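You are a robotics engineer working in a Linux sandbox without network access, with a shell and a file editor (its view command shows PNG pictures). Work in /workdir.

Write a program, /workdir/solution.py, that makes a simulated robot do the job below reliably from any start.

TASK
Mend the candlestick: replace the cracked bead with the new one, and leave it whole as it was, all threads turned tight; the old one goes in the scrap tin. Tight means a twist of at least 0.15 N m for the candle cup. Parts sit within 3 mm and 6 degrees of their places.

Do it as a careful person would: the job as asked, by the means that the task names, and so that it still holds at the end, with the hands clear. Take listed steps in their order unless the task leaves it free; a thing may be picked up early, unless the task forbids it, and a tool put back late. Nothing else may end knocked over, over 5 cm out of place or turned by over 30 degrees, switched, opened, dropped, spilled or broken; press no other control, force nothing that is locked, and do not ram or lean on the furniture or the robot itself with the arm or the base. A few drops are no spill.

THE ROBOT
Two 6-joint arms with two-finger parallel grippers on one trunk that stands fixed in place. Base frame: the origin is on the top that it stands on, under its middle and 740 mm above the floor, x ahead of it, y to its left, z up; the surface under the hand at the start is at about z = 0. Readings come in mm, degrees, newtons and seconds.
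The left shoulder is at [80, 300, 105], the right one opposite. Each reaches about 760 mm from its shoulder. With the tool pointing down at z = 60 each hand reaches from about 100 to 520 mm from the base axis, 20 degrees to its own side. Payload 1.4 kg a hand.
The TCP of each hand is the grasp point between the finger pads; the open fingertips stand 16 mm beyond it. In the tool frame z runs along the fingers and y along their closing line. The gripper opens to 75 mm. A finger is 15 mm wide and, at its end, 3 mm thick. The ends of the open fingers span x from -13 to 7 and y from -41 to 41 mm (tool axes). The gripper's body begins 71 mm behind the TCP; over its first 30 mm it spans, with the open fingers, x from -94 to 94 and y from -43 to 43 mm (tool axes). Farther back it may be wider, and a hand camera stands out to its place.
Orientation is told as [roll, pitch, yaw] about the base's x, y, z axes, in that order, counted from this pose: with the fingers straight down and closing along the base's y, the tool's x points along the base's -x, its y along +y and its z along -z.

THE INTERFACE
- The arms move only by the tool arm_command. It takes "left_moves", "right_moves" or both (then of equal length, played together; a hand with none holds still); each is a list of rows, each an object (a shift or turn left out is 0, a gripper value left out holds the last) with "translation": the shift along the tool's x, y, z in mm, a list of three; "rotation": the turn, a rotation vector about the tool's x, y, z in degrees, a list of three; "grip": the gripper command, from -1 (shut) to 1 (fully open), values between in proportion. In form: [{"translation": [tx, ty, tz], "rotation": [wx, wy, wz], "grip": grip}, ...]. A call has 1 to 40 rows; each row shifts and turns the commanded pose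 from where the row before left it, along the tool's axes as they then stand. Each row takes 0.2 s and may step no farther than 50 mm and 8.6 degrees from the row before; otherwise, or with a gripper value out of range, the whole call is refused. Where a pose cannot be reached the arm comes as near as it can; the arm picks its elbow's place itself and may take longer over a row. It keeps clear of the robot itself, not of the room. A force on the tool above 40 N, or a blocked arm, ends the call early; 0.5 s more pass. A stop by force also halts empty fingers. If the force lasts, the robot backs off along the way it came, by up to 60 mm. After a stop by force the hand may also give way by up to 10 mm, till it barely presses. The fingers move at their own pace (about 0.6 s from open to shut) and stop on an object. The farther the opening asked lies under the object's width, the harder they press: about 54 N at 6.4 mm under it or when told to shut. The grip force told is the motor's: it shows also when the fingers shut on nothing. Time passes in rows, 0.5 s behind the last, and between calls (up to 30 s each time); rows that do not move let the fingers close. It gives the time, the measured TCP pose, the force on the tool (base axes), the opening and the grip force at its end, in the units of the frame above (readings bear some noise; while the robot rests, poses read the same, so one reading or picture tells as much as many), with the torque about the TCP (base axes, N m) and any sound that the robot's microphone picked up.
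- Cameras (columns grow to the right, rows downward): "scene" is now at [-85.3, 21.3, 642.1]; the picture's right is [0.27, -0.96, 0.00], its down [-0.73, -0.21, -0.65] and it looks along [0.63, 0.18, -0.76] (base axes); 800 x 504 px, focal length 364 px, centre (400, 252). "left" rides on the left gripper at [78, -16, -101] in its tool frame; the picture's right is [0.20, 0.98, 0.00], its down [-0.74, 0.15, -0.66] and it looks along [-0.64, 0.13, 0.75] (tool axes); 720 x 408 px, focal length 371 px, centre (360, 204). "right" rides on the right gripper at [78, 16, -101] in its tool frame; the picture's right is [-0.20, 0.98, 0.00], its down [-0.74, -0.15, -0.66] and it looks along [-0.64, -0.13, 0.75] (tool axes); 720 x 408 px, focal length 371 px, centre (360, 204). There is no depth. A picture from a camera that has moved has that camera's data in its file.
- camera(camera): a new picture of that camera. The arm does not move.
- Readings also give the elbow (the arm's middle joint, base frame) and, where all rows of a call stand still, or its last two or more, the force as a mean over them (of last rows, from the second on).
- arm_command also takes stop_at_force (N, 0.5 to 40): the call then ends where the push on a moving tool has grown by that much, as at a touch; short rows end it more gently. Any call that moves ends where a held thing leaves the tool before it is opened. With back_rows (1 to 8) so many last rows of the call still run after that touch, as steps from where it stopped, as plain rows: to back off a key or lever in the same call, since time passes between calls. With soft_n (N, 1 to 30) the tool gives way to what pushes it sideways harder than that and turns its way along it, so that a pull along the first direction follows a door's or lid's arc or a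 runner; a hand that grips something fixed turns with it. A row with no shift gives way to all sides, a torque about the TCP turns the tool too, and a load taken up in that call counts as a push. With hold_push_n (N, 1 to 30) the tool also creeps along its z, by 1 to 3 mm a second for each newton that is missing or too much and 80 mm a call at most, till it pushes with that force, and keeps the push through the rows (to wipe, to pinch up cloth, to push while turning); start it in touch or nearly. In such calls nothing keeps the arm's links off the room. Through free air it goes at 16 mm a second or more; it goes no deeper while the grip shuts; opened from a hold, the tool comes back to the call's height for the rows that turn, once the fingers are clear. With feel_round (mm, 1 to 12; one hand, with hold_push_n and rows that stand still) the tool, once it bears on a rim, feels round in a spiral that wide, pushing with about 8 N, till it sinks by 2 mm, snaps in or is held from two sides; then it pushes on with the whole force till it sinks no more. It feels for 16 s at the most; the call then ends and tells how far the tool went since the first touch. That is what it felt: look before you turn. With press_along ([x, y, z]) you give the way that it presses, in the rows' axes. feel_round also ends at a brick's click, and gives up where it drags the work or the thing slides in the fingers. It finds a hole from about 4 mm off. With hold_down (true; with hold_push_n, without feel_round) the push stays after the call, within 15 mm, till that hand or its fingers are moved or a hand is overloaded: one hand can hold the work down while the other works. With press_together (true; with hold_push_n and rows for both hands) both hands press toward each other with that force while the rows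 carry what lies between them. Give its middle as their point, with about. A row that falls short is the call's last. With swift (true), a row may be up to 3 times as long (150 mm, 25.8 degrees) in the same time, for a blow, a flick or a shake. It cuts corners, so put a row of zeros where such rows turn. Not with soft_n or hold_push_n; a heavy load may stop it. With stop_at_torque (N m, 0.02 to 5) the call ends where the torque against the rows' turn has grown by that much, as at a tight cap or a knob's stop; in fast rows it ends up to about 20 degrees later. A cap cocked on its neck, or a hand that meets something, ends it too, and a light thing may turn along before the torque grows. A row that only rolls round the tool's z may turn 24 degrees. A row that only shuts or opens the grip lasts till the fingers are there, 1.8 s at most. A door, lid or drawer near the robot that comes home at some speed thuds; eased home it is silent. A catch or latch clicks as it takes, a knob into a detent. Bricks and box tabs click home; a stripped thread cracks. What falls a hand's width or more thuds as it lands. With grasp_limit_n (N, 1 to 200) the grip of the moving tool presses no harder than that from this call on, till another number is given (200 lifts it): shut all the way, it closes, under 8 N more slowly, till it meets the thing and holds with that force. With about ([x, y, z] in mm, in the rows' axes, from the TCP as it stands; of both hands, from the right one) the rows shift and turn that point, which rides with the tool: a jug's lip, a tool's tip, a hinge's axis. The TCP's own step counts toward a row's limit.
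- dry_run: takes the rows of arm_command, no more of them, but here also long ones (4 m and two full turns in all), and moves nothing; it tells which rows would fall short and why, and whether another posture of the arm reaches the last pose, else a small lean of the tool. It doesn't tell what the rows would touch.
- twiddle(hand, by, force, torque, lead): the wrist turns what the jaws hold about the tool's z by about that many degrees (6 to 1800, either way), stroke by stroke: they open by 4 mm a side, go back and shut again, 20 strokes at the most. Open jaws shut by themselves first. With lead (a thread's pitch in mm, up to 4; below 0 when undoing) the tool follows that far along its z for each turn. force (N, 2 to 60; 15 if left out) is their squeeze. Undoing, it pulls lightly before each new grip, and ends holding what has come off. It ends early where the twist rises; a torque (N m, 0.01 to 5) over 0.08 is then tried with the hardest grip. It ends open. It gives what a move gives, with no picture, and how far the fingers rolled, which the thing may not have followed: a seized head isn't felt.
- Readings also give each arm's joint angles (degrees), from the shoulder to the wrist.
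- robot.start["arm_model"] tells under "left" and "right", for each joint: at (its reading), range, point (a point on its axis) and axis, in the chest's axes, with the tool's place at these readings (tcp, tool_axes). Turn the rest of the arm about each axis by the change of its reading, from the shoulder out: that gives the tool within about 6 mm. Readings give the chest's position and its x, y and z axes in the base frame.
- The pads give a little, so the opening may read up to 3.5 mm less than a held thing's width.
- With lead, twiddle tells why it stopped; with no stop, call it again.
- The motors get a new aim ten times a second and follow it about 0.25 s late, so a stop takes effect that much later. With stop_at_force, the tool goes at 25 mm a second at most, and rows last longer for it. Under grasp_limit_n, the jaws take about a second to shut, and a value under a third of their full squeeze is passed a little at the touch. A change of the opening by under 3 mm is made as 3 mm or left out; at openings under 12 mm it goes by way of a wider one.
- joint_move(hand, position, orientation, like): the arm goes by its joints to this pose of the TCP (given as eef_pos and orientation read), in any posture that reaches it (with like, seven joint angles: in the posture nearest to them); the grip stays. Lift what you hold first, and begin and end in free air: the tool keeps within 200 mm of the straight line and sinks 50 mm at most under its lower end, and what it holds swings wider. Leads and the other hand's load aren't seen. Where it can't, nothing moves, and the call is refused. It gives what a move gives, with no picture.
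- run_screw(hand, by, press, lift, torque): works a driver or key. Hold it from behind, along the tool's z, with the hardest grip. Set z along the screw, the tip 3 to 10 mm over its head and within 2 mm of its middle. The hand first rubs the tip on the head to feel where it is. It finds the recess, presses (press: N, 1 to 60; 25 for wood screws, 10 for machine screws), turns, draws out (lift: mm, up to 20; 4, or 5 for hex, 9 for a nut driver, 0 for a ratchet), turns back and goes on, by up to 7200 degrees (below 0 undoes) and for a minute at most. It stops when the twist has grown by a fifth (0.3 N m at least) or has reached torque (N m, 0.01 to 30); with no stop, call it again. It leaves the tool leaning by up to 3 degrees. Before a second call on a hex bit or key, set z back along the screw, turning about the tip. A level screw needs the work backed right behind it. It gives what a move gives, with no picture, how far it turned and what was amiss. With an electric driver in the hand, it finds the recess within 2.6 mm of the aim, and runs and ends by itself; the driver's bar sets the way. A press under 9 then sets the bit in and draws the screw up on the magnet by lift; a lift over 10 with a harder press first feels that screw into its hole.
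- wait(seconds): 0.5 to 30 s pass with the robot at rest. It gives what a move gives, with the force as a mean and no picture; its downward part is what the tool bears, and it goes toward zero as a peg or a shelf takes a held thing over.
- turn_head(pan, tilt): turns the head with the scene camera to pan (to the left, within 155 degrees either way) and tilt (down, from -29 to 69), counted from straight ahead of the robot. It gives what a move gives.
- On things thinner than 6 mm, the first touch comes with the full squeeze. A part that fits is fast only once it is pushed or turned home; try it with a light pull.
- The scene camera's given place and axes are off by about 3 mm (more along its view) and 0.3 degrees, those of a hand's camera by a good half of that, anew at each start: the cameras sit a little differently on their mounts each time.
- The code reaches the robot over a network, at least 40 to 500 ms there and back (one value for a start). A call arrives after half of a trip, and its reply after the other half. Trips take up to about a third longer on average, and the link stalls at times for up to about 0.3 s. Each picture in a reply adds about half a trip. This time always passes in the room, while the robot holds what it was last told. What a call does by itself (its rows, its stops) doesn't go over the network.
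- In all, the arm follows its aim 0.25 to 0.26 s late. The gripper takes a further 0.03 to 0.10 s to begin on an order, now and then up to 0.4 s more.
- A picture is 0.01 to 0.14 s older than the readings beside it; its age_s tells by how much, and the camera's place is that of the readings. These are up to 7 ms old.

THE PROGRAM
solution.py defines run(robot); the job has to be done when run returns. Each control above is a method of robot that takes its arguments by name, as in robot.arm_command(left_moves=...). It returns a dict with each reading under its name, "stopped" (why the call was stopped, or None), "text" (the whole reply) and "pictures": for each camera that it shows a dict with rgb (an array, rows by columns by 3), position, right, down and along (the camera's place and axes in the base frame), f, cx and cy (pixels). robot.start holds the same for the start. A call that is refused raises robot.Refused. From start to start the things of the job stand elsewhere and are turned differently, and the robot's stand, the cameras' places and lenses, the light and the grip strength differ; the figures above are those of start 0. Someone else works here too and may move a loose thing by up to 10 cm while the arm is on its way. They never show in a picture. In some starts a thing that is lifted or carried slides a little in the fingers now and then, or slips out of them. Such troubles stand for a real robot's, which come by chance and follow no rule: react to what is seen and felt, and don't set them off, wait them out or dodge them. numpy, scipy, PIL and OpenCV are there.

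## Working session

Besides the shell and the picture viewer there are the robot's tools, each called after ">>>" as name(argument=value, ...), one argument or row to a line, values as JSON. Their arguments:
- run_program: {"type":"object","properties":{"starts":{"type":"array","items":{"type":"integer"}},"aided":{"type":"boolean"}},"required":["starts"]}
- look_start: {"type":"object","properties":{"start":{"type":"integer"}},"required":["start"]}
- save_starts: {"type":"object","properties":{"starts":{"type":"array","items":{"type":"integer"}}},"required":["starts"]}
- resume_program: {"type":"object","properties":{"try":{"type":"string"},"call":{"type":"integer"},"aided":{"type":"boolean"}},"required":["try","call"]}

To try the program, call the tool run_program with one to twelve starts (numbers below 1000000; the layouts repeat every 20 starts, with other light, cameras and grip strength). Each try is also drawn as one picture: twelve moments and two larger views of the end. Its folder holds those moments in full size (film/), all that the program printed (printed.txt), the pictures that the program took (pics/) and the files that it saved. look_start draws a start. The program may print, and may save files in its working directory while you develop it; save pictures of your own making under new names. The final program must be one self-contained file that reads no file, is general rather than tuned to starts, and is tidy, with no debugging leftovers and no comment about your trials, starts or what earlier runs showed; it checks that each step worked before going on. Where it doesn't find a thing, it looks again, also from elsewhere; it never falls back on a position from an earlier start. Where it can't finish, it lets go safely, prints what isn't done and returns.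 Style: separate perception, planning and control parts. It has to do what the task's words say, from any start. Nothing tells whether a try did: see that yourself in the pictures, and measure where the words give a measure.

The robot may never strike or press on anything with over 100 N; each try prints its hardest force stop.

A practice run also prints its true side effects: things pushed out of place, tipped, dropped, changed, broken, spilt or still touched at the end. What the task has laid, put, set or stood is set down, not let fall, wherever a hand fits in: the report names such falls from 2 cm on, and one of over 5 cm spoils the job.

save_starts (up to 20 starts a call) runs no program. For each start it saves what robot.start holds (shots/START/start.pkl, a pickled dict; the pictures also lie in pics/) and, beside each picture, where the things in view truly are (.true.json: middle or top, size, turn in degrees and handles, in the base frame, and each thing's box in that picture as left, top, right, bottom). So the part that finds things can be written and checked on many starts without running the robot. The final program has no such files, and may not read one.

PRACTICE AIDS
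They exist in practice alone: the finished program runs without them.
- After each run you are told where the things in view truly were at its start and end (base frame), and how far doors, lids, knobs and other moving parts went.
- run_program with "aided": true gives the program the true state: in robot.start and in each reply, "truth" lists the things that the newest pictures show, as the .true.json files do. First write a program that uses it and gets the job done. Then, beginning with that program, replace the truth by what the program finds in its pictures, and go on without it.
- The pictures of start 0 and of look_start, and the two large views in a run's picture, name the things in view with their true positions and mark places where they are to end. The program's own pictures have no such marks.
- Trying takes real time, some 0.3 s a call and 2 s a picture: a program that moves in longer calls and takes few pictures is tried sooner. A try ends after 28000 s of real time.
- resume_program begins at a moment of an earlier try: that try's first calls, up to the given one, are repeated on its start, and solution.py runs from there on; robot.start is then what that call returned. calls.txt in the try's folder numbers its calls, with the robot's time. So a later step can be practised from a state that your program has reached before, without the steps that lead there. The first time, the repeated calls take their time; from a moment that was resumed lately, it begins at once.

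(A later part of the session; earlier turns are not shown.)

```bash
cd /workdir/dev; cat src/50_planning.py
```

```text
# ======================================================================================
# Planning: what stands where, and poses and routes that keep clear of it.
# ======================================================================================

GRASP_DEPTH = 9.0                                 # from the TCP toward the fingertips to a part's axis
FINGER_SPHERES = np.array([                       # tool x, distance from the pad, tool z, radius
    (-1, 1, 11, 5), (-10, 2, 2, 6), (1, 2, -1, 6), (-21, 4, -14, 9), (-3, 4, -16, 9), (-33, 8, -34, 12),
    (-16, 9, -33, 12), (0, 9, -33, 12), (-4, 17, -53, 15), (-30, 15, -54, 14), (-56, 10, -56, 11),
    (-80, 6, -59, 10)], float)
HAND_SPHERES = np.array([(x, y, -83, 14) for x in (-82, -44, -5) for y in (-34, -11, 11, 34)]
                        + [(-44, 0, -112, 36), (-44, 0, -160, 42), (20, 0, -104, 20), (50, 0, -106, 20)], float)
CAMERA_SPHERES = np.array([(86, -28, -110, 19), (86, -8, -110, 19)], float)
ROBOT_POSTS = [(0, 0, 50, 650), (60, 300, 60, 110), (60, -300, 60, 110), (60, 235, 45, 6), (60, -235, 45, 6)]


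@dataclass
class Layout:
    """What the robot knows of the table. Places and poses are those of the middles of undersides."""

    leaflet: np.ndarray
    tabletop: Tabletop
    threaded: list
    loose: dict
    stick: np.ndarray = None
    tin: np.ndarray = None
    pad: np.ndarray = None
    wall: float = 520.0                           # its y, to the left of the table
    cup_turns: float = 0.0                        # by which the cup has been unscrewed

    @property
    def cup_rise(self):
        return np.clip(self.cup_turns, 0, THREAD_TURNS) * THREAD_PITCH

    @property
    def profile(self):
        return stack_profile(self.threaded, self.cup_rise)

    def seat(self, count):
        """The place of the part that has so many others under it on the rod."""
        return self.stick + (stack_height(MENDED[:count]) + self.cup_rise * (MENDED[count] is CUP)) * UP

    def cup_grip(self, heading):
        """The pose in which the jaws hold the cup by its lip."""
        return make_pose(self.stick + (stack_height(MENDED) - 3.5 + self.cup_rise) * UP, leaning(heading, 45))

    def posts(self, without=()):
        """The obstacles as upright cylinders: rows of x, y, radius and top."""
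        posts = list(ROBOT_POSTS)
        if self.stick is not None:
            tiers = [(47, 7), (36, 14), (25, 20)]
            if "stack" not in without:
                tiers += [(14, stack_height([])), (ROD_RADIUS, ROD_TOP)]
                tiers += [(part.radius, stack_height(self.threaded[:n + 1])) for n, part in enumerate(self.threaded)]
            posts += [(*self.stick[:2], *tier) for tier in tiers]
        if self.tin is not None and "tin" not in without:
            posts.append((*self.tin[:2], 72, 28))
        if self.pad is not None and "pad" not in without:
            posts.append((*self.pad[:2], 64, 8))
        for part, pose in self.loose.items():
            if part not in without:
                upright, (x, y, z) = abs(pose[2, 2]) > 0.9, part.middle(pose)
                posts.append((x, y, part.radius, z + part.height / 2) if upright
                             else (x, y, np.hypot(part.radius, part.height / 2), z + part.radius))
        return np.array(posts, float)

    def gaps(self, points, without=()):
        """How far each point is from the nearest obstacle."""
        posts = self.posts(without)
        aside = np.linalg.norm(points[:, None, :2] - posts[:, :2], axis=2) - posts[:, 2]
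        return np.hypot(np.maximum(aside, 0), np.maximum(points[:, None, 2] - posts[:, 3], 0)).min(axis=1)


def arm_spheres(arm, pose, opening):
    """The hand with what it holds, the forearm and the upper arm, each as rows of x, y, z and radius."""
    pieces = [HAND_SPHERES, CAMERA_SPHERES * (1, arm.model.sign, 1, 1)]
    pieces += [(FINGER_SPHERES + (0, opening / 2, 0, 0)) * (1, side, 1, 1) for side in (-1, 1)]
    if arm.held:
        radius, height = arm.held.radius - 6, arm.held.height
        rims = [ahead(angle) * radius + z * UP for angle in range(0, 360, 45) for z in (6, height / 2, height - 6)]
        pieces.append(np.c_[apply(arm.hold, rims), np.full(len(rims), 6)])
    hand = np.vstack(pieces)
    hand[:, :3] = apply(pose, hand[:, :3])
    shoulder, elbow, hinge = arm.model.chain(arm.model.motors_for(pose))[2][1:4]
    return (hand, np.c_[np.linspace(elbow, hinge, 6), [58, 42, 42, 42, 42, 42]],
            np.c_[np.linspace(shoulder, elbow, 12), np.full(12, 37)])


def sphere_gaps(spheres, others):
    """How far each of the spheres is from the nearest of the others."""
    return (cdist(spheres[:, :3], others[:, :3]) - others[:, 3]).min(axis=1) - spheres[:, 3]


def planned_hold(part, lean, tilt=0.0):
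    """The pose of a part in the tool's frame, when it lies at this tilt and is taken with this lean."""
    pose, axes = part.posed(part.depth(tilt) * UP, tilt), leaning(0, lean)
    point = apply(pose, part.grip_height * UP)
    return inverse(make_pose(at_height(point, max(point[2], 9)) - GRASP_DEPTH * axes[:, 2], axes)) @ pose


def upright_lean(hold):
    """The lean of the fingers at which a part that is held in this way is upright."""
    return -heading_of((-hold[2, 2], hold[0, 2]))


def in_jaws_plane(part, pose, heading):
    """The pose of a loose part as jaws with this heading take it, and its tilt toward that heading."""
    tilt = heading_of((pose[2, 2], pose[:3, 2] @ ahead(heading)))
    return part.posed(part.middle(pose), tilt, heading), tilt


def jaw_opening(part):
    return min(2 * part.radius + 22, 75)


def carrying(hold, place, heading):
    """The tool pose that puts a part, held in this way, upright at this place."""
    return make_pose(place, rot(2, heading)) @ inverse(hold)


def foot_press(stick, heading, out=24, height=19):
    """The pose in which the shut fingers, one above the other, bear on the dome of the foot."""
    axes = leaning(heading, 50) @ rot(2, 90)
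    return make_pose(stick - out * ahead(heading) + height * UP - 16 * axes[:, 2], axes)


def backed_off(pose, back, up):
    return shifted(pose, up * UP - back * ahead(heading_of(pose[:3, 2])))


def off_rod(pose):
    """Where the hand waits before a grasp at the rod."""
    return backed_off(pose, 55, 12)


def off_table(pose):
    """Where the hand waits before a grasp on the table."""
    return pose @ make_pose(-60 * UP)


def way_between(first, last):
    return [first, *blend(first, last, 22, 90)]


class Planner:
    """Chooses poses and routes for one arm."""

    MARGIN, OTHER_ARM_MARGIN, WORKING_ARM_MARGIN = 15.0, 25.0, 45.0

    def __init__(self, arm, layout):
        self.arm, self.other, self.layout = arm, arm.other, layout
        self.model = arm.model

    def bearing(self, place):
        return heading_of(place - self.model.base)

    def gaps(self, poses, opening, without=(), other_poses=()):
        """For each pose, the least gap (mm) between the arm and anything else.

        With "table" left out, the fingertips and what they hold may touch it.
        """
        arms = [arm_spheres(self.arm, pose, opening) for pose in poses]
        spheres = np.vstack([piece for hand, forearm, _ in arms for piece in (hand, forearm)])
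        local = apply(inverse(self.layout.leaflet), spheres[:, :3])
        outside = np.c_[np.abs(local[:, :2]) - LEAFLET_HALF_SIZE, -local[:, 2]]
        others = np.vstack([piece for pose in [self.other.pose, *other_poses]
                            for piece in arm_spheres(self.other, pose, self.other.opening)])
        margin = self.WORKING_ARM_MARGIN if other_poses else self.OTHER_ARM_MARGIN
        spared = np.where(spheres[:, 3] <= 6, np.inf, 5) if "table" in without else 0
        gaps = np.min([self.layout.gaps(spheres[:, :3], without) - spheres[:, 3],
                       spheres[:, 2] - spheres[:, 3] + spared,
                       np.linalg.norm(np.maximum(outside, 0), axis=1) - spheres[:, 3],
                       self.layout.wall - spheres[:, 1] - spheres[:, 3],
                       sphere_gaps(spheres, others) - margin], axis=0)
        to_itself = [sphere_gaps(hand, upper_arm).min() for hand, _, upper_arm in arms]
        return np.minimum(gaps.reshape(len(poses), -1).min(axis=1), to_itself)

    def room(self, poses, opening, without=(), other_poses=()):
        """The least gap at any of these poses; -inf where one of them is out of reach."""
        if min(self.model.slack(pose) for pose in poses) < 2 or any(map(self.arm.has_failed_at, poses)):
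            return -np.inf
        return self.gaps(poses, opening, without, other_poses).min()

    def best_heading(self, place, poses_for, opening, without=(), offsets=range(-75, 76, 15), usual=0, drawback=None):
        """The heading, near the arm's own bearing, for which the given poses have the most room."""
        merits = {}
        for offset in offsets:
            heading = self.bearing(place) + offset
            room = self.room(poses_for(heading), opening, without)
            if room > 8:
                merits[heading] = min(room, 25) - 0.1 * abs(offset - usual) - (drawback(heading) if drawback else 0)
        return max(merits, key=merits.get, default=None)

    def route(self, goal, opening):
        """Legs, each a list of poses, on the shortest clear way from where the hand is to the goal."""
        ends = [self.arm.goal_pose, goal]
        end_gaps = self.gaps(ends, opening)

        def clear(poses):
            away = cdist([pose[:3, 3] for pose in poses], [end[:3, 3] for end in ends])
            need = np.minimum((end_gaps - 1.5 + 0.15 * away).min(axis=1), self.MARGIN)
            return np.all(self.gaps(poses, opening) >= need)

        for count in (0, 30, 120):
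            stops = ends + [pose for pose in self._stops(ends, count) if self.model.slack(pose) > 3 and clear([pose])]
            angles = np.array([self.model.motors_for(pose) for pose in stops])
            costs, legs = cdist(angles, angles) + 15, {}
            for _ in range(300):
                before = dijkstra(costs, indices=0, return_predecessors=True)[1]
                if before[1] < 0:
                    break
                path = [1]
                while path[0] != 0:
                    path.insert(0, before[path[0]])
                for a, b in itertools.pairwise(path):
                    if (a, b) not in legs:
                        legs[a, b] = self.swing(stops[a], stops[b])
                        if not clear(legs[a, b]):
                            costs[a, b] = costs[b, a] = np.inf
                            break
                else:
                    return [legs[pair] for pair in itertools.pairwise(path)]
        return None

    def _stops(self, ends, count):
        """Poses by which a route may go: back from and above its ends, scattered ones, and some near the ends."""
        if count == 0:
            return []
        stops = [backed_off(end, back, up) @ make_pose(np.zeros(3), rot(1, -up / 10)) for end in ends
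                 for back in (0, 45, 100) for up in (0, 45, 100, 170) if back or up]
        chance, bearings = np.random.default_rng(count), [self.bearing(end[:3, 3]) for end in ends]
        for _ in range(count):
            bearing = chance.uniform(min(bearings) - 30, max(bearings) + 30)
            place = at_height(self.model.base + chance.uniform(200, 400) * ahead(bearing), chance.uniform(90, 330))
            stops.append(make_pose(place, leaning(bearing + chance.uniform(-40, 40), chance.uniform(25, 65))))
        for end in ends * (count // 2 - 15):
            stops.append(self.model.true_pose(self.model.motors_for(end) + chance.normal(0, chance.uniform(5, 25), 6)))
        return stops

    def swing(self, first, last):
        """Poses on the way that the joints take evenly, eased at both ends."""
        a, b = self.model.motors_for(first), self.model.motors_for(last)
        count = len(blend(first, last, 20, 4.5)) + 1
        shares = (1 - np.cos(np.pi * np.arange(1, count + 1) / count)) / 2
        return [self.model.true_pose(a + (b - a) * share) for share in shares]

    def look_pose(self, target, distance, headings, dips, without, other_poses=()):
        """The first pose with room in which the camera sees the target between the open fingers."""
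        eye = self.model.mount[:3, 3]
        sighted = eye + distance * unit(Calibration.OPEN_FINGERTIPS.mean(axis=0) - eye)
        for heading, dip in itertools.product(headings, dips):
            axes = leaning(heading, 57 - dip)
            pose = make_pose(target - axes @ sighted, axes)
            line = np.linspace(apply(pose, eye), target, 20)[:-4]
            if (self.layout.gaps(line, without).min() > 15
                    and self.room([pose], 75, other_poses=other_poses) > 16):
                return pose
        return None

    def look_poses(self, target, distance, dips, without):
        """Poses for two looks at the target, one from each side; the nearer comes first."""
        offsets = np.array([28, 42, 56, 70, 85, 18])
        poses = [self.look_pose(target, distance, self.bearing(target) + side * offsets, dips, without)
                 for side in (-1, 1)]
        if all(pose is None for pose in poses):
            poses = [self.look_pose(target, distance, [self.bearing(target)], dips, without)]
        return sorted((pose for pose in poses if pose is not None),
                      key=lambda pose: np.linalg.norm(pose[:3, 3] - self.arm.pose[:3, 3]))

    def watch_pose(self, working):
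        """A pose in which the camera sees the rod's tip from the side, while the other hand has this pose there."""
        target = self.layout.stick + 150 * UP
        headings = self.bearing(target) + np.arange(-60, 61, 10)
        along = {heading: ahead(heading) @ ahead(heading_of(working[:3, 2])) for heading in headings}
        headings = sorted((h for h in headings if -0.88 < along[h] < 0.35), key=lambda h: abs(along[h] + 0.3))
        poses = (self.look_pose(target, distance, [heading], (12, 24, 2), ["stack"], [working])
                 for heading in headings for distance in (240, 200, 280))
        return next((pose for pose in poses if pose is not None), None)

    def stroke(self):
        """The first and last heading of the widest turn of the cup that the hand has room for."""
        headings = self.bearing(self.layout.stick) + np.arange(-50, 51, 10)
        labels, count = ndimage.label([self.room([self.layout.cup_grip(h)], 55, ["stack"]) > 10 for h in headings])
        widest = headings[labels == np.bincount(labels)[1:].argmax() + 1] if count else []
        return (widest[0], widest[-1]) if len(widest) > 2 else None

    def overview_poses(self):
        """Poses from which the camera sees much of the table, from above."""
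        poses = [self.high_pose(bearing, 280, 22) for bearing in (5, 40, -30, -60)]
        return [pose for pose in poses if self.room([pose], 75) > 15]

    def calibration_poses(self, chance):
        """Varied poses, from the arm's own side to the middle, that face the back of the table."""
        for y in np.linspace(330, 20, 10):
            while True:
                place = np.array([chance.uniform(220, 350), y * self.model.sign, chance.uniform(255, 320)])
                heading = heading_of(LEAFLET_ABOUT[:3, 3] - place) + chance.uniform(-25, 25)
                pose = make_pose(place, leaning(heading, chance.uniform(25, 48)) @ rot(2, chance.uniform(-25, 25)))
                if self.model.slack(pose) > 4:
                    yield pose
                    break

    def high_pose(self, bearing, reach=230, lean=42):
        heading = bearing * self.model.sign
        return make_pose(at_height(self.model.base + reach * ahead(heading), 260), leaning(heading, lean))

    def table_grip(self, part):
        """The heading and hold for taking a loose part so that it can best be put upright, or None."""
        pose, merits = self.layout.loose[part], {}
        place, bearing = part.middle(pose), self.bearing(pose[:3, 3])
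        headings, leans = list(bearing + np.arange(-105, 106, 15)), [part.lean, 20, 0]
        if tilt_of(pose) > 15:
            leans = range(-42, 55, 6)
        if 15 < tilt_of(pose) < 165:
            lengthwise = [bearing + (heading_of(pose[:3, 2]) + turn - bearing + 180) % 360 - 180 for turn in (0, 180)]
            headings = lengthwise + headings * (part.rests == BEAD_RESTS)
        without = [part, "table", *["pad"] * (apart(place, self.layout.pad) < 70)]
        for heading, lean in itertools.product(headings, leans):
            taken, tilt = in_jaws_plane(part, pose, heading)
            hold = planned_hold(part, lean, tilt)
            tool = taken @ inverse(hold)
            room = self.room(way_between(tool, off_table(tool)), jaw_opening(part), without)
            if room > 6:
                needed = upright_lean(hold)
                unfit = abs(lean - part.lean) if tilt_of(pose) <= 15 else 2 * max(needed - 42, -32 - needed, 0)
                askew = np.degrees(np.arcsin(abs(pose[:3, 2] @ ahead(heading + 90))))
                merits[heading, lean, tilt] = min(room, 25) - 0.1 * abs(heading - bearing) - unfit - askew
        if not merits:
            return None
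        heading, lean, tilt = max(merits, key=merits.get)
        return heading, planned_hold(part, lean, tilt)

    def parking_pose(self, part, hold):
        """A pose for the held part on a bare place, as nearly upright as the hand can put it, or None."""
        tilts = [tilt for tilt in sorted(range(-180, 181, 4), key=abs)
                 if -52 < upright_lean(hold) - tilt < 58 and np.abs(np.subtract(part.rests, abs(tilt))).min() < 14]
        levels = [(self._free_spots(part, spacing, lanes), room)
                  for spacing, room, lanes in [(50, 15, 1), (28, 12, 1), (24, 9, 0.75)]]
        for tilt, (spots, room) in itertools.product(tilts, levels):
            offsets = (0, 45, -45, 90, -90) if abs(tilt) < 14 else (90, -90, 45, -45)
            for offset, spot in itertools.product(offsets, spots):
                pose = part.posed(spot + part.depth(tilt) * UP, tilt, self.bearing(spot) + offset)
                tool = pose @ inverse(hold)
                if (self.room([tool], jaw_opening(part), ["table"]) > room
                        and self.room(way_between(tool, off_table(tool)), jaw_opening(part), ["table"]) > room):
                    return pose
        return None

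    def _free_spots(self, part, spacing, lanes):
        """Bare places, the nearest to the candlestick first, that leave room for all that is to come."""
        layout = self.layout
        spots = np.array([at_height(self.model.base + reach * ahead(bearing * self.model.sign), 0)
                          for reach in range(240, 500, 15) for bearing in range(-85, 95, 3)])
        spots = [spot for spot in spots[layout.gaps(spots) > part.radius + spacing]
                 if self._leaves_room(spot, part, lanes) and layout.tabletop.is_bare(spot, part.radius + spacing)]
        return sorted(spots, key=lambda spot: apart(spot, layout.stick) + 0.5 * apart(spot, self.model.base))

    def _leaves_room(self, spot, part, share):
        """Whether a part there stays out of the lanes to the things that are wanted before it."""
        layout, bases = self.layout, (self.model.base, self.other.model.base)
        lanes = [(layout.stick, base, 100, 220) for base in bases]
        lanes += [(layout.tin, min(bases, key=lambda base: base[1]), 110, 160)]
        lanes += [(pose[:3, 3], self.model.base, other.radius + 42, 180) for other, pose in layout.loose.items()
                  if other not in MENDED or part not in MENDED or MENDED.index(other) < MENDED.index(part)]
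        for place, base, width, length in lanes:
            way = unit(at_height(base - place, 0))
            if apart(spot, place + way * np.clip((spot - place) @ way, 0, length)) < share * width + part.radius:
                return False
        return True
```

```bash
cd /workdir/dev; cat src/60_arm.py src/70_scout.py
```

```text
# ======================================================================================
# Control, part 1: one arm, moved along true poses in spite of its friction and softness.
# ======================================================================================


class Trouble(Exception):
    """A step did not go as planned."""


class Arm:
    """Turns true tool poses into rows, and keeps what the robot last reported of this arm."""

    FRICTION = np.array([0.22, 0.33, 0.45, 0.42, 0.3, 0.3])    # degrees that a moving motor trails
    BACKLASH = np.array([0.12, 0, 0, 0, 0, 0])                 # degrees that a link trails its motor
    SOFTNESS = 1 / np.radians([80, 80, 80, 10, 10, 10])        # degrees for each N m
    FULL_OPENING = 75.0

    def __init__(self, robot, side):
        self.robot, self.side, self.model = robot, side, Kinematics(side, robot.start)
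        self.other, self.reply = None, robot.start
        self.friction = self.FRICTION + self.BACKLASH
        self.held, self.hold = None, None         # the part in the jaws, and its pose in the tool's frame
        self.way_out = None                       # while the hand is among things: a pose straight out of them
        self.failures = []                        # the motors' angles of goals that the arm did not get to
        self._start_afresh()

    @property
    def motors(self):
        return self.model.solve(read_tool_pose(self.reply, self.side)) - self._backlash()

    @property
    def pose(self):
        return self.model.true_pose(self.motors)

    @property
    def goal_pose(self):
        return self.model.true_pose(self.goal)

    @property
    def opening(self):
        return self.reply[self.side + "_grip_width"]

    @property
    def twist(self):
        return self.reply[self.side + "_wrist_torque"][2]

    def snapshot(self):
        """The motors' angles and a picture taken at them."""
        picture = self.robot.camera(camera=self.side)["pictures"][self.side]
        return self.model.motors_at(picture) - self._backlash(), picture

    def look(self):
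        motors, picture = self.snapshot()
        return View(picture, self.model.true_pose(motors) @ self.model.mount)

    def follow(self, poses, press=0.0, opening=None, **options):
        """One row for each pose; press (N, one value or one a pose) bears down on what is touched."""
        if min(self.model.slack(pose) for pose in poses) < 0:
            raise Trouble(f"a place is out of the {self.side} arm's reach")
        commands = []
        for pose, force in zip(poses, np.broadcast_to(press, len(poses))):
            motors = self.model.motors_for(pose)
            self.lead = np.clip(self.lead + 3 * (motors - self.goal), -self.friction, self.friction)
            self.goal = motors
            commands.append(motors + self.lead + force * self._give(motors))
        self._send(commands, opening, **options)

    def move(self, poses, opening=None):
        """A move through free air, whose miss teaches friction and the drift of the aim."""
        self.follow(poses, opening=opening)
        trail = np.clip(self.goal - self.motors, -0.3, 0.3) * np.trunc(self.lead / self.friction)
        self.friction = np.clip(self.friction + 0.05 * trail, 0.6 * self.FRICTION, 2.5 * self.FRICTION)
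        wanted, reached = self.model.chain(self.goal)[0], self.model.chain(self.motors)[0]
        turn = from_rotvec(0.3 * to_rotvec(reached[:3, :3] @ wanted[:3, :3].T))
        self.aim = make_pose(self.aim[:3, 3] + 0.3 * (reached - wanted)[:3, 3], turn @ self.aim[:3, :3])

    def line(self, pose, step=10.0):
        self.move(blend(self.goal_pose, pose, step, 4.0))

    def push(self, pose, step, press=0.0):
        """A straight move in touch with something."""
        self.follow(blend(self.goal_pose, pose, step, 4.0), press)

    def turn_against(self, poses, press, torque):
        """Follows the poses until the twist against the turn has grown by this much; tells if it has."""
        try:
            self.follow(poses, press, stop_at_torque=torque)
        except Trouble as trouble:
            if "torque" not in str(trouble):
                raise
            return True
        return False

    def settle(self, tolerance, tries=4):
        """Creeps on to the goal, each joint led by as much as it was just seen to trail."""
        for _ in range(tries):
            if np.linalg.norm((self.pose - self.goal_pose)[:3, 3]) < tolerance:
                return
            miss, trail = self.goal - self.motors, self.model.solve(self.aim) - self.motors
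            onward = np.sign(miss) * np.maximum(trail * np.sign(miss), 0.7 * self.friction)
            lead = np.where(np.abs(miss) < 0.08, trail, onward)
            self.lead = np.clip(lead, -self.friction, self.friction)
            self._send([self.goal + lead])

    def bear_down(self, force):
        """Presses down where the hand is, but is not aimed so far past that it would count as blocked."""
        step = inverse(self.model.chain(self.goal)[0]) @ self.model.chain(self.goal + self._give(self.goal))[0]
        force = min(force, 125 / np.linalg.norm(step[:3, 3]), 23.5 / np.linalg.norm(to_rotvec(step[:3, :3])))
        self.follow([self.goal_pose] * 6, press=np.linspace(0, force, 6))

    def set_jaws(self, opening, squeeze=None):
        limit = {} if squeeze is None else {"grasp_limit_n": squeeze}
        self._call([{"grip": self._grip_value(opening)}], **limit)

    def grips(self, part):
        """Whether the closed jaws stand as wide as this part."""
        return -8.5 < self.opening - 2 * part.radius < 3

    def has_failed_at(self, pose):
        return any(np.abs(self.model.motors_for(pose) - goal).max() < 10 for goal in self.failures)

    def _start_afresh(self):
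        self.lead = np.zeros(6)
        self.aim, self.goal = read_tool_pose(self.reply, self.side), self.motors

    def _backlash(self):
        return self.BACKLASH * self.lead / self.friction

    def _grip_value(self, opening):
        return float(np.clip(2 * opening / self.FULL_OPENING - 1, -1, 1))

    def _give(self, motors):
        """By how much the joints must be aimed past a pose to press down with 1 N there."""
        pose, axes, points = self.model.chain(motors)
        return -np.cross(axes, pose[:3, 3] - points)[:, 2] / 1000 * (self.SOFTNESS + self.model.SAG)

    def _send(self, commands, opening=None, **options):
        """Rows are rounded as the robot rounds them, so that the aim kept here stays true."""
        rows = []
        for command in commands:
            for pose in blend(self.aim, self.model.chain(command)[0], 45.0, 8.0):
                step = inverse(self.aim) @ pose
                shift, turn = step[:3, 3].round(1), to_rotvec(step[:3, :3]).round(2)
                self.aim = self.aim @ make_pose(shift, from_rotvec(turn))
                rows.append({"translation": shift.tolist(), "rotation": turn.tolist()})
        if opening is not None:
            rows[0]["grip"] = self._grip_value(opening)
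        for first in range(0, len(rows), 40):
            self._call(rows[first:first + 40], **options)

    def _call(self, rows, **options):
        self.reply = self.robot.arm_command(**{self.side + "_moves": rows}, **options)
        stop = self.reply["stopped"]
        miss = min(np.linalg.norm(self.reply[self.side + "_eef_pos"] - pose[:3, 3])
                   for pose in (self.aim, self.model.chain(self.goal)[0]))
        fell_short = "out of reach" in self.reply["text"] and miss > 12
        if "left the tool" in (stop or ""):
            self.held = None
        if stop:                                  # a stop makes both arms aim at where they are
            self.other.reply = self.reply
            self.other._start_afresh()
        if fell_short or "blocked" in (stop or ""):
            self.failures.append(self.goal)
        if stop or fell_short:
            self._start_afresh()
            raise Trouble(stop or f"the {self.side} arm fell short")
# ======================================================================================
# Control, part 2: moving the cameras about, to keep the layout up to date.
# ======================================================================================


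class Scout:
    """Calibrates the arms, takes them from place to place and looks for things."""

    GOOD_FIT, FAIR_FIT, FAINT_FIT = 0.23, 0.18, 0.15

    def __init__(self, robot):
        self.robot = robot
        self.left, self.right = self.arms = [Arm(robot, side) for side in ("left", "right")]
        self.left.other, self.right.other = self.right, self.left
        self.calibration, self.first_views = None, []
        self.layout = Layout(LEAFLET_ABOUT, Tabletop(), list(AS_FOUND), {})
        self.plan = {arm: Planner(arm, self.layout) for arm in self.arms}

    def calibrate(self):
        """Both hands photograph the leaflet from many poses, high above everything on the table."""
        for arm in self.arms:
            arm.line(make_pose(arm.pose[:3, 3] + (-50, 25 * arm.model.sign, 60), leaning(0, 22)), 25)
            arm.move(self.plan[arm].swing(arm.goal_pose, self.plan[arm].high_pose(35)), arm.FULL_OPENING)
        self.robot.turn_head(pan=5, tilt=50)
        for attempt in range(3):
            self.calibration = Calibration({arm.side: arm.model for arm in self.arms}, self._scene_picture())
            for arm in self.arms:
                planner = self.plan[arm]
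                for pose in planner.calibration_poses(np.random.default_rng(attempt)):
                    arm.move(planner.swing(arm.goal_pose, pose))
                    self.calibration.add(arm.side, *arm.snapshot())
                arm.move(planner.swing(arm.goal_pose, planner.high_pose(35)))
            self.calibration.locate_cameras()
            if self.calibration.locate_leaflet():
                self.calibration.refine()
                if min(self.calibration.refine().values()) >= 6:
                    self.layout.leaflet = self.calibration.leaflet
                    return
        raise Trouble("the arms could not be calibrated on the leaflet")

    def survey(self):
        """Finds the candlestick, the tin and the new bead, and takes the table's height from the foot."""
        self._search_stick()
        self.locate_tin()
        self._search_new_bead()
        self.layout.pad = at_height(self.layout.loose[NEW_BEAD][:3, 3], 0)
        self.locate_stick(depth=16)
        self.calibration.lower_world(self.layout.stick[2])
        self.layout.stick[2] = 0
        self.first_views = list(self._scene_views())
        self.rest(self.right)
        self.locate_tin()

    def go(self, arm, pose, opening=None):
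        legs = self.plan[arm].route(pose, max(arm.opening, opening or 0))
        if legs is None:
            raise Trouble(f"the {arm.side} hand has no clear way")
        for leg in legs:
            arm.move(leg, opening)

    def rest(self, arm):
        pose = self.plan[arm].high_pose(35)
        if np.abs(pose - arm.goal_pose).max() > 2:
            self.go(arm, pose)

    def edges(self, view, target=None):
        """The edges in a view, but for those that the arms cover: all of them, or those before a target."""
        spheres = np.vstack([piece for arm in self.arms for piece in arm_spheres(arm, arm.pose, arm.opening)])
        if target is not None:
            spheres = spheres[(spheres[:, :2] - target[:2]) @ unit(target[:2] - view.origin[:2]) < 10]
        return Edges(view, covered_by(view, spheres))

    def locate_stick(self, arm=None, depth=5):
        """Measures where the candlestick stands, if possible by this hand; gives the views."""
        profile = self.layout.profile
        for _ in range(3):
            edges = self._look_at(at_height(self.layout.stick, 85), 290, (20, 10, 32, 0), ["stack"], arm)
            pose, score = fit_outline(profile, make_pose(at_height(self.layout.stick, 0)), edges, (15, 15, depth))
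            if score > self.GOOD_FIT:
                self.layout.stick = pose[:3, 3]
                return edges
            self._search_stick()
        raise Trouble("the candlestick was not found")

    def confirm_stick(self, arm, depth=0):
        """The candlestick's place by one look from where the hand is, and the edges in that view."""
        layout, edges = self.layout, self.edges(arm.look(), self.layout.stick)
        pose, score = sight(layout.profile, make_pose(layout.stick), edges, (12, depth, 6))
        if score < self.GOOD_FIT:
            raise Trouble("the candlestick is not where it was")
        return pose[:3, 3], edges

    def confirm_top(self, arm):
        """Corrects the candlestick's place, and makes sure that its topmost part is on it."""
        layout = self.layout
        layout.stick, edges = self.confirm_stick(arm)
        if not sits_on_rod(layout.threaded[-1], layout.seat(len(layout.threaded) - 1), [edges]):
            raise Trouble(f"the {layout.threaded[-1].name} is not on the rod")

    def locate_part(self, part, rivals=()):
        """Measures how a loose part lies, and makes sure that what lies there is none of the rivals."""
        layout = self.layout
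        middle = part.middle(layout.loose[part])
        edges = self._look_at(middle, 260, (32, 44, 22, 56, 70), [part])
        del layout.loose[part]
        pose, score = find_lying(part, middle, edges)
        for rival in rivals:
            rival_pose, rival_score = find_lying(rival, middle, edges)
            if rival_score > max(1.15 * score, self.GOOD_FIT):
                layout.loose[rival], score = rival_pose, 0
                break
        if score < self.GOOD_FIT:
            raise Trouble(f"the {part.name} is not where it was")
        layout.loose[part] = pose

    def confirm_part(self, arm, part):
        """Corrects a loose part's place, across the line of sight, by a look from where the hand is."""
        pose, view = self.layout.loose.pop(part), arm.look()
        steep = view.origin[2] - pose[2, 3] > apart(view.origin, pose[:3, 3])
        pose, score = sight(part.profile, pose, self.edges(view, pose[:3, 3]), (10, 9, 0) if steep else (10, 0, 9))
        if score < self.GOOD_FIT:
            raise Trouble(f"the {part.name} is not where it was")
        self.layout.loose[part] = pose

    def locate_at_tip(self, arm):
        """The candlestick's place and the held part's pose, by both hands' cameras, level with the rod's tip."""
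        layout, views = self.layout, [arm.look(), arm.other.look()]
        stick, score = find_rod(layout.profile, layout.stick, [self.edges(view, layout.stick) for view in views])
        if score < self.FAIR_FIT:
            raise Trouble("the candlestick is not where it was")
        pose, score = find_in_jaws(arm.held, arm.pose @ arm.hold, *views)
        if score < self.FAINT_FIT:
            raise Trouble(f"the {arm.held.name} is not seen in the jaws")
        return at_height(stick, layout.stick[2]), shifted(pose, (layout.stick - stick)[2] * UP)

    def check_stack(self):
        """Looks again at the candlestick, and at whether the part taken to be topmost is there."""
        layout, edges = self.layout, self.locate_stick()
        if layout.threaded and not sits_on_rod(layout.threaded[-1], layout.seat(len(layout.threaded) - 1), edges):
            layout.threaded.pop()

    def finds_on_rod(self, part):
        """Whether a part that has gone astray has slid on to the rod, as the next one there."""
        layout, count = self.layout, len(self.layout.threaded)
        if part not in AS_FOUND[count:count + 1] + MENDED[count:count + 1]:
            return False
        if part is CUP:
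            layout.cup_turns = THREAD_TURNS
        edges = self.locate_stick()
        return sits_on_rod(part, layout.seat(count), edges)

    def finds_in_tin(self):
        """Whether there is a green bead in the tin."""
        self.locate_tin()
        views = itertools.islice(self._overviews(self.right), 3)
        return any(apart(place, self.layout.tin) < 45 for view in views
                   for place in find_green_beads(view, self.layout.leaflet))

    def find_on_table(self, part):
        """Looks closely at whatever has come to lie on the table and is not accounted for."""
        layout, tried = self.layout, []
        for view, places in self._candidates(part):
            known = [(other.middle(pose), other.radius + 10) for other, pose in layout.loose.items()]
            known += [(layout.stick + 12 * UP, 52), (layout.tin + 12 * UP, 50)] + [(place, 20) for place in tried]
            known = [(view.on_level(view.project(point), 12), radius) for point, radius in known]
            for place in [place for place in places if all(apart(place, at) > radius for at, radius in known)][:3]:
                tried.append(at_height(place, 12))
                rivals = [other for other, pose in layout.loose.items() if apart(pose[:3, 3], place) < 130
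                          and other.colour == part.colour and other.flank is not part.flank]
                layout.loose[part] = part.posed(tried[-1])
                with contextlib.suppress(Trouble):
                    return self.locate_part(part, rivals)
                layout.loose.pop(part, None)
        raise Trouble(f"the {part.name} was not found")

    def _candidates(self, part):
        """Views, each with the places in it where a lost part may lie."""
        for before, view in zip(self.first_views, self._scene_views()):
            yield view, changed_places(before, self.edges(view), self.layout.pad + 12 * UP)
        if part.colour != "silver":
            for view in self._overviews(self.left):
                yield view, [place for place, area in coloured_blobs(view, part.colour, 12, self.layout.leaflet)
                             if area < 4000]

    def locate_tin(self):
        for view in self._overviews(self.right):
            place = find_tin(self.edges(view), self.layout.leaflet)
            if place is not None:
                self.layout.tin = place
                return
        raise Trouble("the scrap tin was not found")

    def _search_stick(self):
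        for view in self._overviews(self.left):
            pose, score = search_outline(self.layout.profile, [self.edges(view)], WORK_AREA, 45)
            if score > self.GOOD_FIT:
                self.layout.stick = pose[:3, 3]
                return
        raise Trouble("the candlestick was not found")

    def _search_new_bead(self):
        layout = self.layout
        for view in self._overviews(self.left):
            old = view.on_level(view.project(layout.stick + 50 * UP), 20)
            for place in find_green_beads(view, layout.leaflet, 850):
                if min(apart(place, old), apart(place, layout.tin) - 30) > 30:
                    layout.loose[NEW_BEAD] = make_pose(at_height(place, 6))
                    return
        raise Trouble("the new bead was not found")

    def _look_at(self, target, distance, dips, without, preferred=None):
        """Views of the target from two sides, by whichever free hand has room for them; else the head's view."""
        options = {arm: self.plan[arm].look_poses(target, distance, dips, without)
                   for arm in self.arms if not arm.held}
        arm = max(options, key=lambda option: (len(options[option]), option is preferred))
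        edges = []
        for pose in options[arm]:
            self.go(arm, pose, arm.FULL_OPENING)
            edges.append(self.edges(arm.look(), target))
        return edges or [self.edges(self._scene_view())]

    def _overviews(self, arm):
        """Wide views of the table: from the head, and from the hands for as long as more are wanted."""
        yield self._scene_view()
        for arm in (arm, arm.other):
            for idle in (arm.other, arm):
                self.rest(idle)
            yield self._scene_view()
            for pose in self.plan[arm].overview_poses():
                self.go(arm, pose)
                yield arm.look()
                yield self._scene_view()

    def _scene_views(self):
        """The head's views with both arms aside, and with each in turn over the middle, baring its own side."""
        for inward in (None, *self.arms):
            for arm in self.arms:
                if arm is not inward:
                    self.rest(arm)
            if inward:
                self.go(inward, self.plan[inward].high_pose(-35))
            yield self._scene_view()

    def _scene_picture(self):
        return self.robot.camera(camera="scene")["pictures"]["scene"]

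    def _scene_view(self):
        view = self.calibration.scene_view(self._scene_picture())
        self.layout.tabletop.add(view)
        self.layout.wall = max(self.layout.wall, self.layout.tabletop.left_edge())
        return view
```

```bash
cd /workdir/dev; cat src/80_job.py
```

```text
# ======================================================================================
# Control, part 3: the job.
# ======================================================================================


class Mender:
    """Takes the candlestick down to its cracked bead and builds it up again with the new one."""

    SQUEEZE = 30.0                                # N
    CLEAR_OF_ROD = ROD_TOP + 22
    SNUG, TIGHT = 0.12, 0.3                       # N m; the latter with the joints' friction, of about 0.07
    MOST_STEPS, MOST_TROUBLES = 120, 16

    def __init__(self, robot):
        self.robot, self.scout = robot, Scout(robot)
        self.left, self.right = self.arms = self.scout.arms
        self.layout, self.plan, self.go = self.scout.layout, self.scout.plan, self.scout.go
        self.calibrated = self.surveyed = self.scrapped = self.tight = self.done = False
        self.grip_spoilt = False                  # the held part may have been twisted in the jaws

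    def mend(self):
        troubles, troubled = 0, False
        for _ in range(self.MOST_STEPS):
            try:
                if troubled:
                    self.recover()
                self.next_step()
                troubled = False
            except (Trouble, self.robot.Refused) as trouble:
                print(f"Trouble: {trouble}.")
                troubles, troubled = troubles + 1, True
            if self.done or troubles == self.MOST_TROUBLES:
                break
        if self.done:
            print("The candlestick is mended, and the cracked bead is in the scrap tin.")
        else:
            self.give_up()

    def next_step(self):
        threaded, loose = self.layout.threaded, self.layout.loose
        wanted = None if OLD_BEAD in threaded or CUP in threaded else MENDED[len(threaded)]
        holder = next((arm for arm in self.arms if arm.held), None)
        missing = [part for part in [*MENDED, *[OLD_BEAD] * (not self.scrapped)] if part not in [*threaded, *loose]]
        if not self.calibrated:
            self.scout.calibrate()
            self.calibrated = True
        elif not self.surveyed:
            self.scout.survey()
            self.surveyed = True
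        elif holder and holder.held is OLD_BEAD:
            self.put_in_tin(holder)
        elif holder and holder.held is wanted and self._held_fit_for_rod(holder):
            self.thread_on(holder)
        elif holder:
            self.park(holder)
        elif missing:
            self.find(missing[0])
        elif threaded == AS_FOUND:
            self.unscrew_cup()
        elif OLD_BEAD in threaded:
            self.take_from_rod()
        elif not self.scrapped:
            self.take_from_table(OLD_BEAD)
        elif wanted:
            self.take_from_table(wanted)
        elif not self.tight:
            self.tighten_cup()
        else:
            self.inspect()

    def recover(self):
        """Brings both hands out into the open, and looks again at the candlestick."""
        for arm in sorted(self.arms, key=lambda arm: arm.way_out is not None):
            self._withdraw(arm)
        if self.surveyed:
            self.scout.check_stack()

    def find(self, part):
        if part is OLD_BEAD and self.scout.finds_in_tin():
            self.scrapped = True
        elif self.scout.finds_on_rod(part):
            self.layout.threaded.append(part)
        else:
            self.scout.find_on_table(part)
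            self._pick_up(part)

    def inspect(self):
        self.scout.check_stack()
        for arm in self.arms:
            self.scout.rest(arm)
        self.scrapped = self.scout.finds_in_tin()
        for arm in self.arms:
            self.scout.rest(arm)
        self.tight = self.layout.threaded == MENDED
        self.done = self.tight and self.scrapped
        if not self.done:
            raise Trouble("the last look shows that the job is not complete")

    def give_up(self):
        """Sets down what is held, takes the hands away and tells what is left to do."""
        for arm, step in itertools.product(self.arms, (self._withdraw, self.park, self._withdraw)):
            with contextlib.suppress(Trouble, self.robot.Refused):
                if arm.held or step == self._withdraw:
                    step(arm)
        undone = [f"the {part.name} is not on the rod" for part in MENDED if part not in self.layout.threaded]
        undone += ["the cracked bead is not in the scrap tin"] * (not self.scrapped)
        undone += ["the candle cup has not been turned tight"] * (not self.tight)
        print("Not done:", "; ".join(undone or ["the last look at the work"]) + ".")

    def _withdraw(self, arm):
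        way_out, arm.way_out = arm.way_out, None
        if arm.held and not arm.grips(arm.held):
            arm.held = None
        if way_out is not None:
            if not arm.held and arm.opening > 10:
                arm.set_jaws(arm.opening + 25)
            arm.push(way_out, 8)
        self.scout.rest(arm)

    # ---- taking and letting go

    def take_from_rod(self):
        layout = self.layout
        part, count = layout.threaded[-1], len(layout.threaded) - 1
        for arm, less in itertools.product(self._arms_for(part), (0, 3, 6)):
            self.scout.rest(arm.other)
            hold = planned_hold(part, part.lean - less)
            heading = self._heading_at_rod(arm, part, hold, layout.seat(count))
            if heading is not None:
                break
        else:
            raise Trouble(f"the hands have no room at the {part.name}")
        if arm is self.right:
            self.scout.locate_stick(arm)
            self.scout.rest(self.left)
        self.go(arm, off_rod(carrying(hold, layout.seat(count), heading)), jaw_opening(part))
        self.scout.confirm_top(arm)
        self._grasp(arm, part, make_pose(layout.seat(count), rot(2, heading)), hold)
        self._lift_off_rod(arm, heading, 4)

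    def take_from_table(self, part):
        self.scout.locate_part(part)
        self._pick_up(part)

    def _pick_up(self, part):
        loose = self.layout.loose
        if part is OLD_BEAD:
            loose[part] = part.posed(part.middle(loose[part]))
        for arm in self._arms_for(part):
            self.scout.rest(arm.other)
            grip = self.plan[arm].table_grip(part)
            if grip is not None:
                break
        else:
            raise Trouble(f"the hands have no room at the {part.name}")
        heading, hold = grip
        self.go(arm, off_table(in_jaws_plane(part, loose[part], heading)[0] @ inverse(hold)), jaw_opening(part))
        self.scout.confirm_part(arm, part)
        self._grasp(arm, part, in_jaws_plane(part, loose[part], heading)[0], hold)
        self.grip_spoilt = tilt_of(loose.pop(part)) > 15
        arm.way_out = shifted(arm.goal_pose, 45 * UP)
        self._leave(arm, 6)
        self._check_grip(arm)

    def park(self, arm):
        part = arm.held
        pose = self.plan[arm].parking_pose(part, arm.hold)
        if pose is None:
            raise Trouble(f"there is no place to put the {part.name}")
        tool = pose @ inverse(arm.hold)
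        self.go(arm, shifted(tool, 45 * UP))
        self._set_down(arm, tool, jaw_opening(part))
        upright = tilt_of(pose) < 15
        self.layout.loose[part] = make_pose(at_height(pose[:3, 3], 0)) if upright else pose
        self._leave(arm)
        if upright:
            self.scout.confirm_part(arm, part)

    def put_in_tin(self, arm):
        place, hold = self.layout.tin + 5 * UP, planned_hold(arm.held, 25)

        def poses_for(heading):
            return way_between(carrying(hold, place, heading), backed_off(carrying(hold, place, heading), 40, 55))

        heading = self.plan[arm].best_heading(place, poses_for, jaw_opening(arm.held), ["table", "tin"])
        if heading is None:
            self.park(arm)
            return
        self.go(arm, poses_for(heading)[-1])
        if not shows_tin(self.scout.edges(arm.look()), place):
            self.scout.locate_tin()
            raise Trouble("the scrap tin is not where it was")
        self._set_down(arm, carrying(hold, place, heading), arm.opening + 12)
        self._leave(arm)
        self.scout.rest(arm)
        self.scrapped = self.scout.finds_in_tin()

    def thread_on(self, arm):
        part, layout, watcher = arm.held, self.layout, arm.other
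        lowest = stack_height(layout.threaded) + part.slide
        heading = self._heading_at_rod(arm, part, arm.hold, layout.stick + lowest * UP, watched=True)
        if heading is None:
            raise Trouble("the hands have no room at the candlestick")

        def over_foot(height):
            return carrying(arm.hold, layout.stick + height * UP, heading)

        self.go(arm, over_foot(self.CLEAR_OF_ROD))
        watch = self.plan[watcher].watch_pose(over_foot(ROD_TOP - 12))
        if watch is None:
            raise Trouble(f"the {watcher.side} hand has no room to watch the rod")
        self.go(watcher, watch, watcher.FULL_OPENING)
        self._check_grip(arm)
        arm.way_out = arm.goal_pose
        for _ in range(4):
            arm.line(over_foot(ROD_TOP + 10), 4)
            layout.stick, pose = self.scout.locate_at_tip(arm)
            arm.hold = inverse(arm.pose) @ pose
            if apart(pose[:3, 3], layout.stick) < 4.5:
                break
        arm.line(over_foot(ROD_TOP + 3), 2)
        arm.settle(0.8)
        self.grip_spoilt = True
        self._feel_for_hole(arm, over_foot(ROD_TOP))
        arm.push(over_foot(max(ROD_TOP - 12, lowest - 2)), 2)
        stick, pose = self.scout.locate_at_tip(arm)
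        if apart(pose[:3, 3], stick) > 6 or pose[2, 3] - stick[2] > ROD_TOP - 2:
            raise Trouble(f"the {part.name} did not find the rod")
        self.scout.rest(watcher)
        arm.push(over_foot(lowest - 2), 4)
        self._check_grip(arm)
        if arm.pose[2, 3] > over_foot(stack_height(layout.threaded) + 16)[2, 3]:
            raise Trouble(f"the {part.name} did not go down the rod")
        layout.threaded.append(part)
        layout.cup_turns = THREAD_TURNS
        self._let_go(arm, off_rod, jaw_opening(part))
        self._leave(arm)
        self.scout.confirm_top(arm)

    def _feel_for_hole(self, arm, on_tip):
        """Rubs the held part lightly to and fro over the rod's tip until it sinks on to the rod."""
        arm.follow([shifted(on_tip, -z * UP) for z in (-1, 0, 1, 1, 1, 1)], press=[0, 0, 0, 1, 2.5, 4])
        angle, lag = heading_of(arm.pose[:3, 3] - on_tip[:3, 3]), 1.0
        sunk, sinking = (-2.5, 2.8) if arm.held is CUP else (-7, 4.5)
        for count, turn in enumerate([180, 160, 140, 170, 120] * 3):
            height = arm.pose[2, 3] - on_tip[2, 3]
            if apart(arm.pose[:3, 3], on_tip[:3, 3]) > 9:
                break
            if height < sunk:
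                return
            sunk = max(sunk, height - sinking)
            angle, radius = angle + turn, 2.8 + count / 10
            arm.push(shifted(on_tip, (radius + lag) * ahead(angle) + min(height, 0) * UP), 2.5, press=4)
            lag = np.clip(lag + 0.6 * (radius - (arm.pose - on_tip)[:3, 3] @ ahead(angle)), 0, 4.5)
        raise Trouble(f"the {arm.held.name} did not find the rod")

    def _held_fit_for_rod(self, arm):
        """Whether the fingers lean from the part's axis about as they must at the rod."""
        return abs(upright_lean(arm.hold) - arm.held.lean) < 8 and not self.grip_spoilt

    def _arms_for(self, part):
        """The hands in the order in which they are tried; the right one is at the tin's side."""
        return self.arms[::-1] if part is OLD_BEAD else self.arms

    def _heading_at_rod(self, arm, part, hold, seat, watched=False):
        def poses_for(heading):
            seated = carrying(hold, seat, heading)
            return [*way_between(seated, off_rod(seated)), carrying(hold, at_height(seat, self.CLEAR_OF_ROD), heading)]

        def blindness(heading):
            watch = self.plan[arm.other].watch_pose(carrying(hold, at_height(seat, ROD_TOP - 12), heading))
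            return 50 if watch is None else 80 * max(-ahead(heading_of(watch[:3, 2])) @ ahead(heading) - 0.6, 0)

        return self.plan[arm].best_heading(seat, poses_for, jaw_opening(part), ["stack"],
                                           drawback=blindness if watched else None)

    def _grasp(self, arm, part, part_pose, hold):
        pose, arm.way_out = part_pose @ inverse(hold), arm.goal_pose
        away = arm.goal_pose[:3, 3] - pose[:3, 3]
        away -= pose[:3, 1] * (away @ pose[:3, 1])
        arm.line(shifted(pose, 0.6 * away))
        arm.line(shifted(pose, 0.2 * away))
        arm.line(pose, 3)
        arm.settle(1.2)
        self._close_on(arm, part, part_pose)

    def _close_on(self, arm, part, part_pose):
        hold = inverse(arm.pose) @ part_pose
        self._squeeze(arm, part, self.SQUEEZE)
        hold[1, 3] -= apply(hold, part.grip_height * UP)[1]
        arm.held, arm.hold, self.grip_spoilt = part, hold, False

    def _squeeze(self, arm, part, force):
        """The jaws are not told to shut all the way, lest they seize the rod if the part slips out."""
        arm.set_jaws(2 * part.radius - 11, force)
        if not arm.grips(part):
            raise Trouble(f"the jaws missed the {part.name}")

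    def _check_grip(self, arm):
        if not arm.grips(arm.held):
            raise Trouble(f"the {arm.held.name} slipped out of the jaws")

    def _lift_off_rod(self, arm, heading, step):
        self.layout.threaded.pop()
        arm.way_out = carrying(arm.hold, self.layout.stick + self.CLEAR_OF_ROD * UP, heading)
        self._leave(arm, step)
        self._check_grip(arm)

    def _set_down(self, arm, pose, opening):
        arm.way_out = arm.goal_pose
        arm.line(shifted(pose, 10 * UP), 7)
        self._check_grip(arm)
        arm.push(shifted(pose, -5 * UP), 1.5)
        self._let_go(arm, off_table, opening)

    def _let_go(self, arm, stand_off, opening):
        arm.set_jaws(opening)
        arm.held, arm.way_out = None, stand_off(arm.goal_pose)

    def _leave(self, arm, step=8):
        arm.push(arm.way_out, step)
        arm.way_out = None

    # ---- the cup's thread

    def unscrew_cup(self):
        arm, layout = self.left, self.layout
        self._hold_foot(14)
        first, last = self._reach_for_cup()
        for _ in range(round(3 * THREAD_TURNS * 360 / (last - first))):
            self._regrip_cup(first, self.SQUEEZE)
            layout.cup_turns += (last - first) / 360
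            arm.follow(blend(arm.goal_pose, layout.cup_grip(last), 10, 7))
            if layout.cup_turns > THREAD_TURNS + 0.16 and self._cup_comes_off(last):
                self._lift_off_rod(arm, last, 2)
                self._release_foot()
                return
        raise Trouble("the candle cup does not come off")

    def _cup_comes_off(self, heading):
        """Tries the cup with a light pull, and is left holding it if it follows."""
        arm, pose = self.left, self.left.goal_pose
        self._close_on(arm, CUP, make_pose(self.layout.seat(len(MENDED) - 1), rot(2, heading)))
        arm.held = None
        arm.push(shifted(pose, 12 * UP), 2)
        if arm.pose[2, 3] > pose[2, 3] + 6:
            arm.held = CUP
        else:
            arm.push(pose, 3)
        return arm.held is CUP

    def tighten_cup(self):
        arm, layout = self.left, self.layout
        self.scout.rest(self.right)
        self.scout.locate_stick(arm)
        self._hold_foot(20)
        first, last = self._reach_for_cup()
        for _ in range(round(1.5 * THREAD_TURNS * 360 / (last - first))):
            self._regrip_cup(last, 200)
            stopped = arm.turn_against(blend(arm.goal_pose, layout.cup_grip(first), 10, 6), 4, self.SNUG)
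            layout.cup_turns -= (last - heading_of(arm.pose[:3, 2])) / 360
            if stopped:
                self.right.bear_down(20)
            if (stopped or arm.twist > self.TIGHT - 0.05) and self._turn_home(first, last):
                self.tight = True
                self._release_cup()
                self._release_foot()
                return
        raise Trouble("the candle cup does not get tight")

    def _turn_home(self, first, last, step=4):
        """Turns the cup on in small steps until the mean twist of the last ones tells that it is tight."""
        self._regrip_cup(last, 200)
        twists = []
        for turned in np.arange(step, last - first, step):
            self.left.follow([self.layout.cup_grip(last - turned)], press=4)
            self.layout.cup_turns -= step / 360
            twists.append(self.left.twist)
            if turned >= 20 and np.mean(twists[-4:]) > self.TIGHT - 0.0015 * max(turned - 40, 0):
                return True
        return False

    def _reach_for_cup(self):
        """Brings the open jaws round the cup, and gives the first and last heading of a stroke."""
        arm, stroke = self.left, self.plan[self.left].stroke()
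        if stroke is None:
            raise Trouble("the hand has no room to turn the candle cup")
        middle = np.mean(stroke)
        self.go(arm, off_rod(self.layout.cup_grip(middle)), 55)
        self.scout.confirm_top(arm)
        arm.way_out = arm.goal_pose
        arm.line(self.layout.cup_grip(middle), 6)
        return stroke

    def _regrip_cup(self, heading, force):
        self.left.set_jaws(50)
        self.left.move(blend(self.left.goal_pose, self.layout.cup_grip(heading), 10, 7.5))
        self._squeeze(self.left, CUP, force)

    def _release_cup(self):
        arm = self.left
        arm.set_jaws(50)
        arm.move(blend(arm.goal_pose, self.layout.cup_grip(heading_of(arm.way_out[:3, 2])), 10, 7.5))
        self._leave(arm)

    def _hold_foot(self, force):
        arm = self.right
        self.scout.rest(self.left)
        stick = self.layout.stick
        heading = self.plan[arm].best_heading(
            stick, lambda h: [foot_press(stick, h, 24, 40), foot_press(stick, h, 75, 80)], 0, ["stack"],
            offsets=range(-20, 61, 10), usual=30)
        if heading is None:
            raise Trouble("the right hand has no room at the foot")
        self.go(arm, foot_press(stick, heading, 75, 80), 0)
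        stick, _ = self.scout.confirm_stick(arm, depth=12)
        arm.way_out = arm.goal_pose
        arm.line(foot_press(stick, heading, 32, 42))
        arm.line(foot_press(stick, heading, 24, 28), 4)
        arm.settle(1.2)
        arm.push(foot_press(stick, heading), 3)
        arm.bear_down(force)

    def _release_foot(self):
        arm = self.right
        arm.follow([arm.goal_pose] * 4, press=[10, 6, 3, 0])
        arm.push(backed_off(arm.goal_pose, 5, 15), 5)
        self._leave(arm)
        self.scout.rest(arm)


def run(robot):
    Mender(robot).mend()
```

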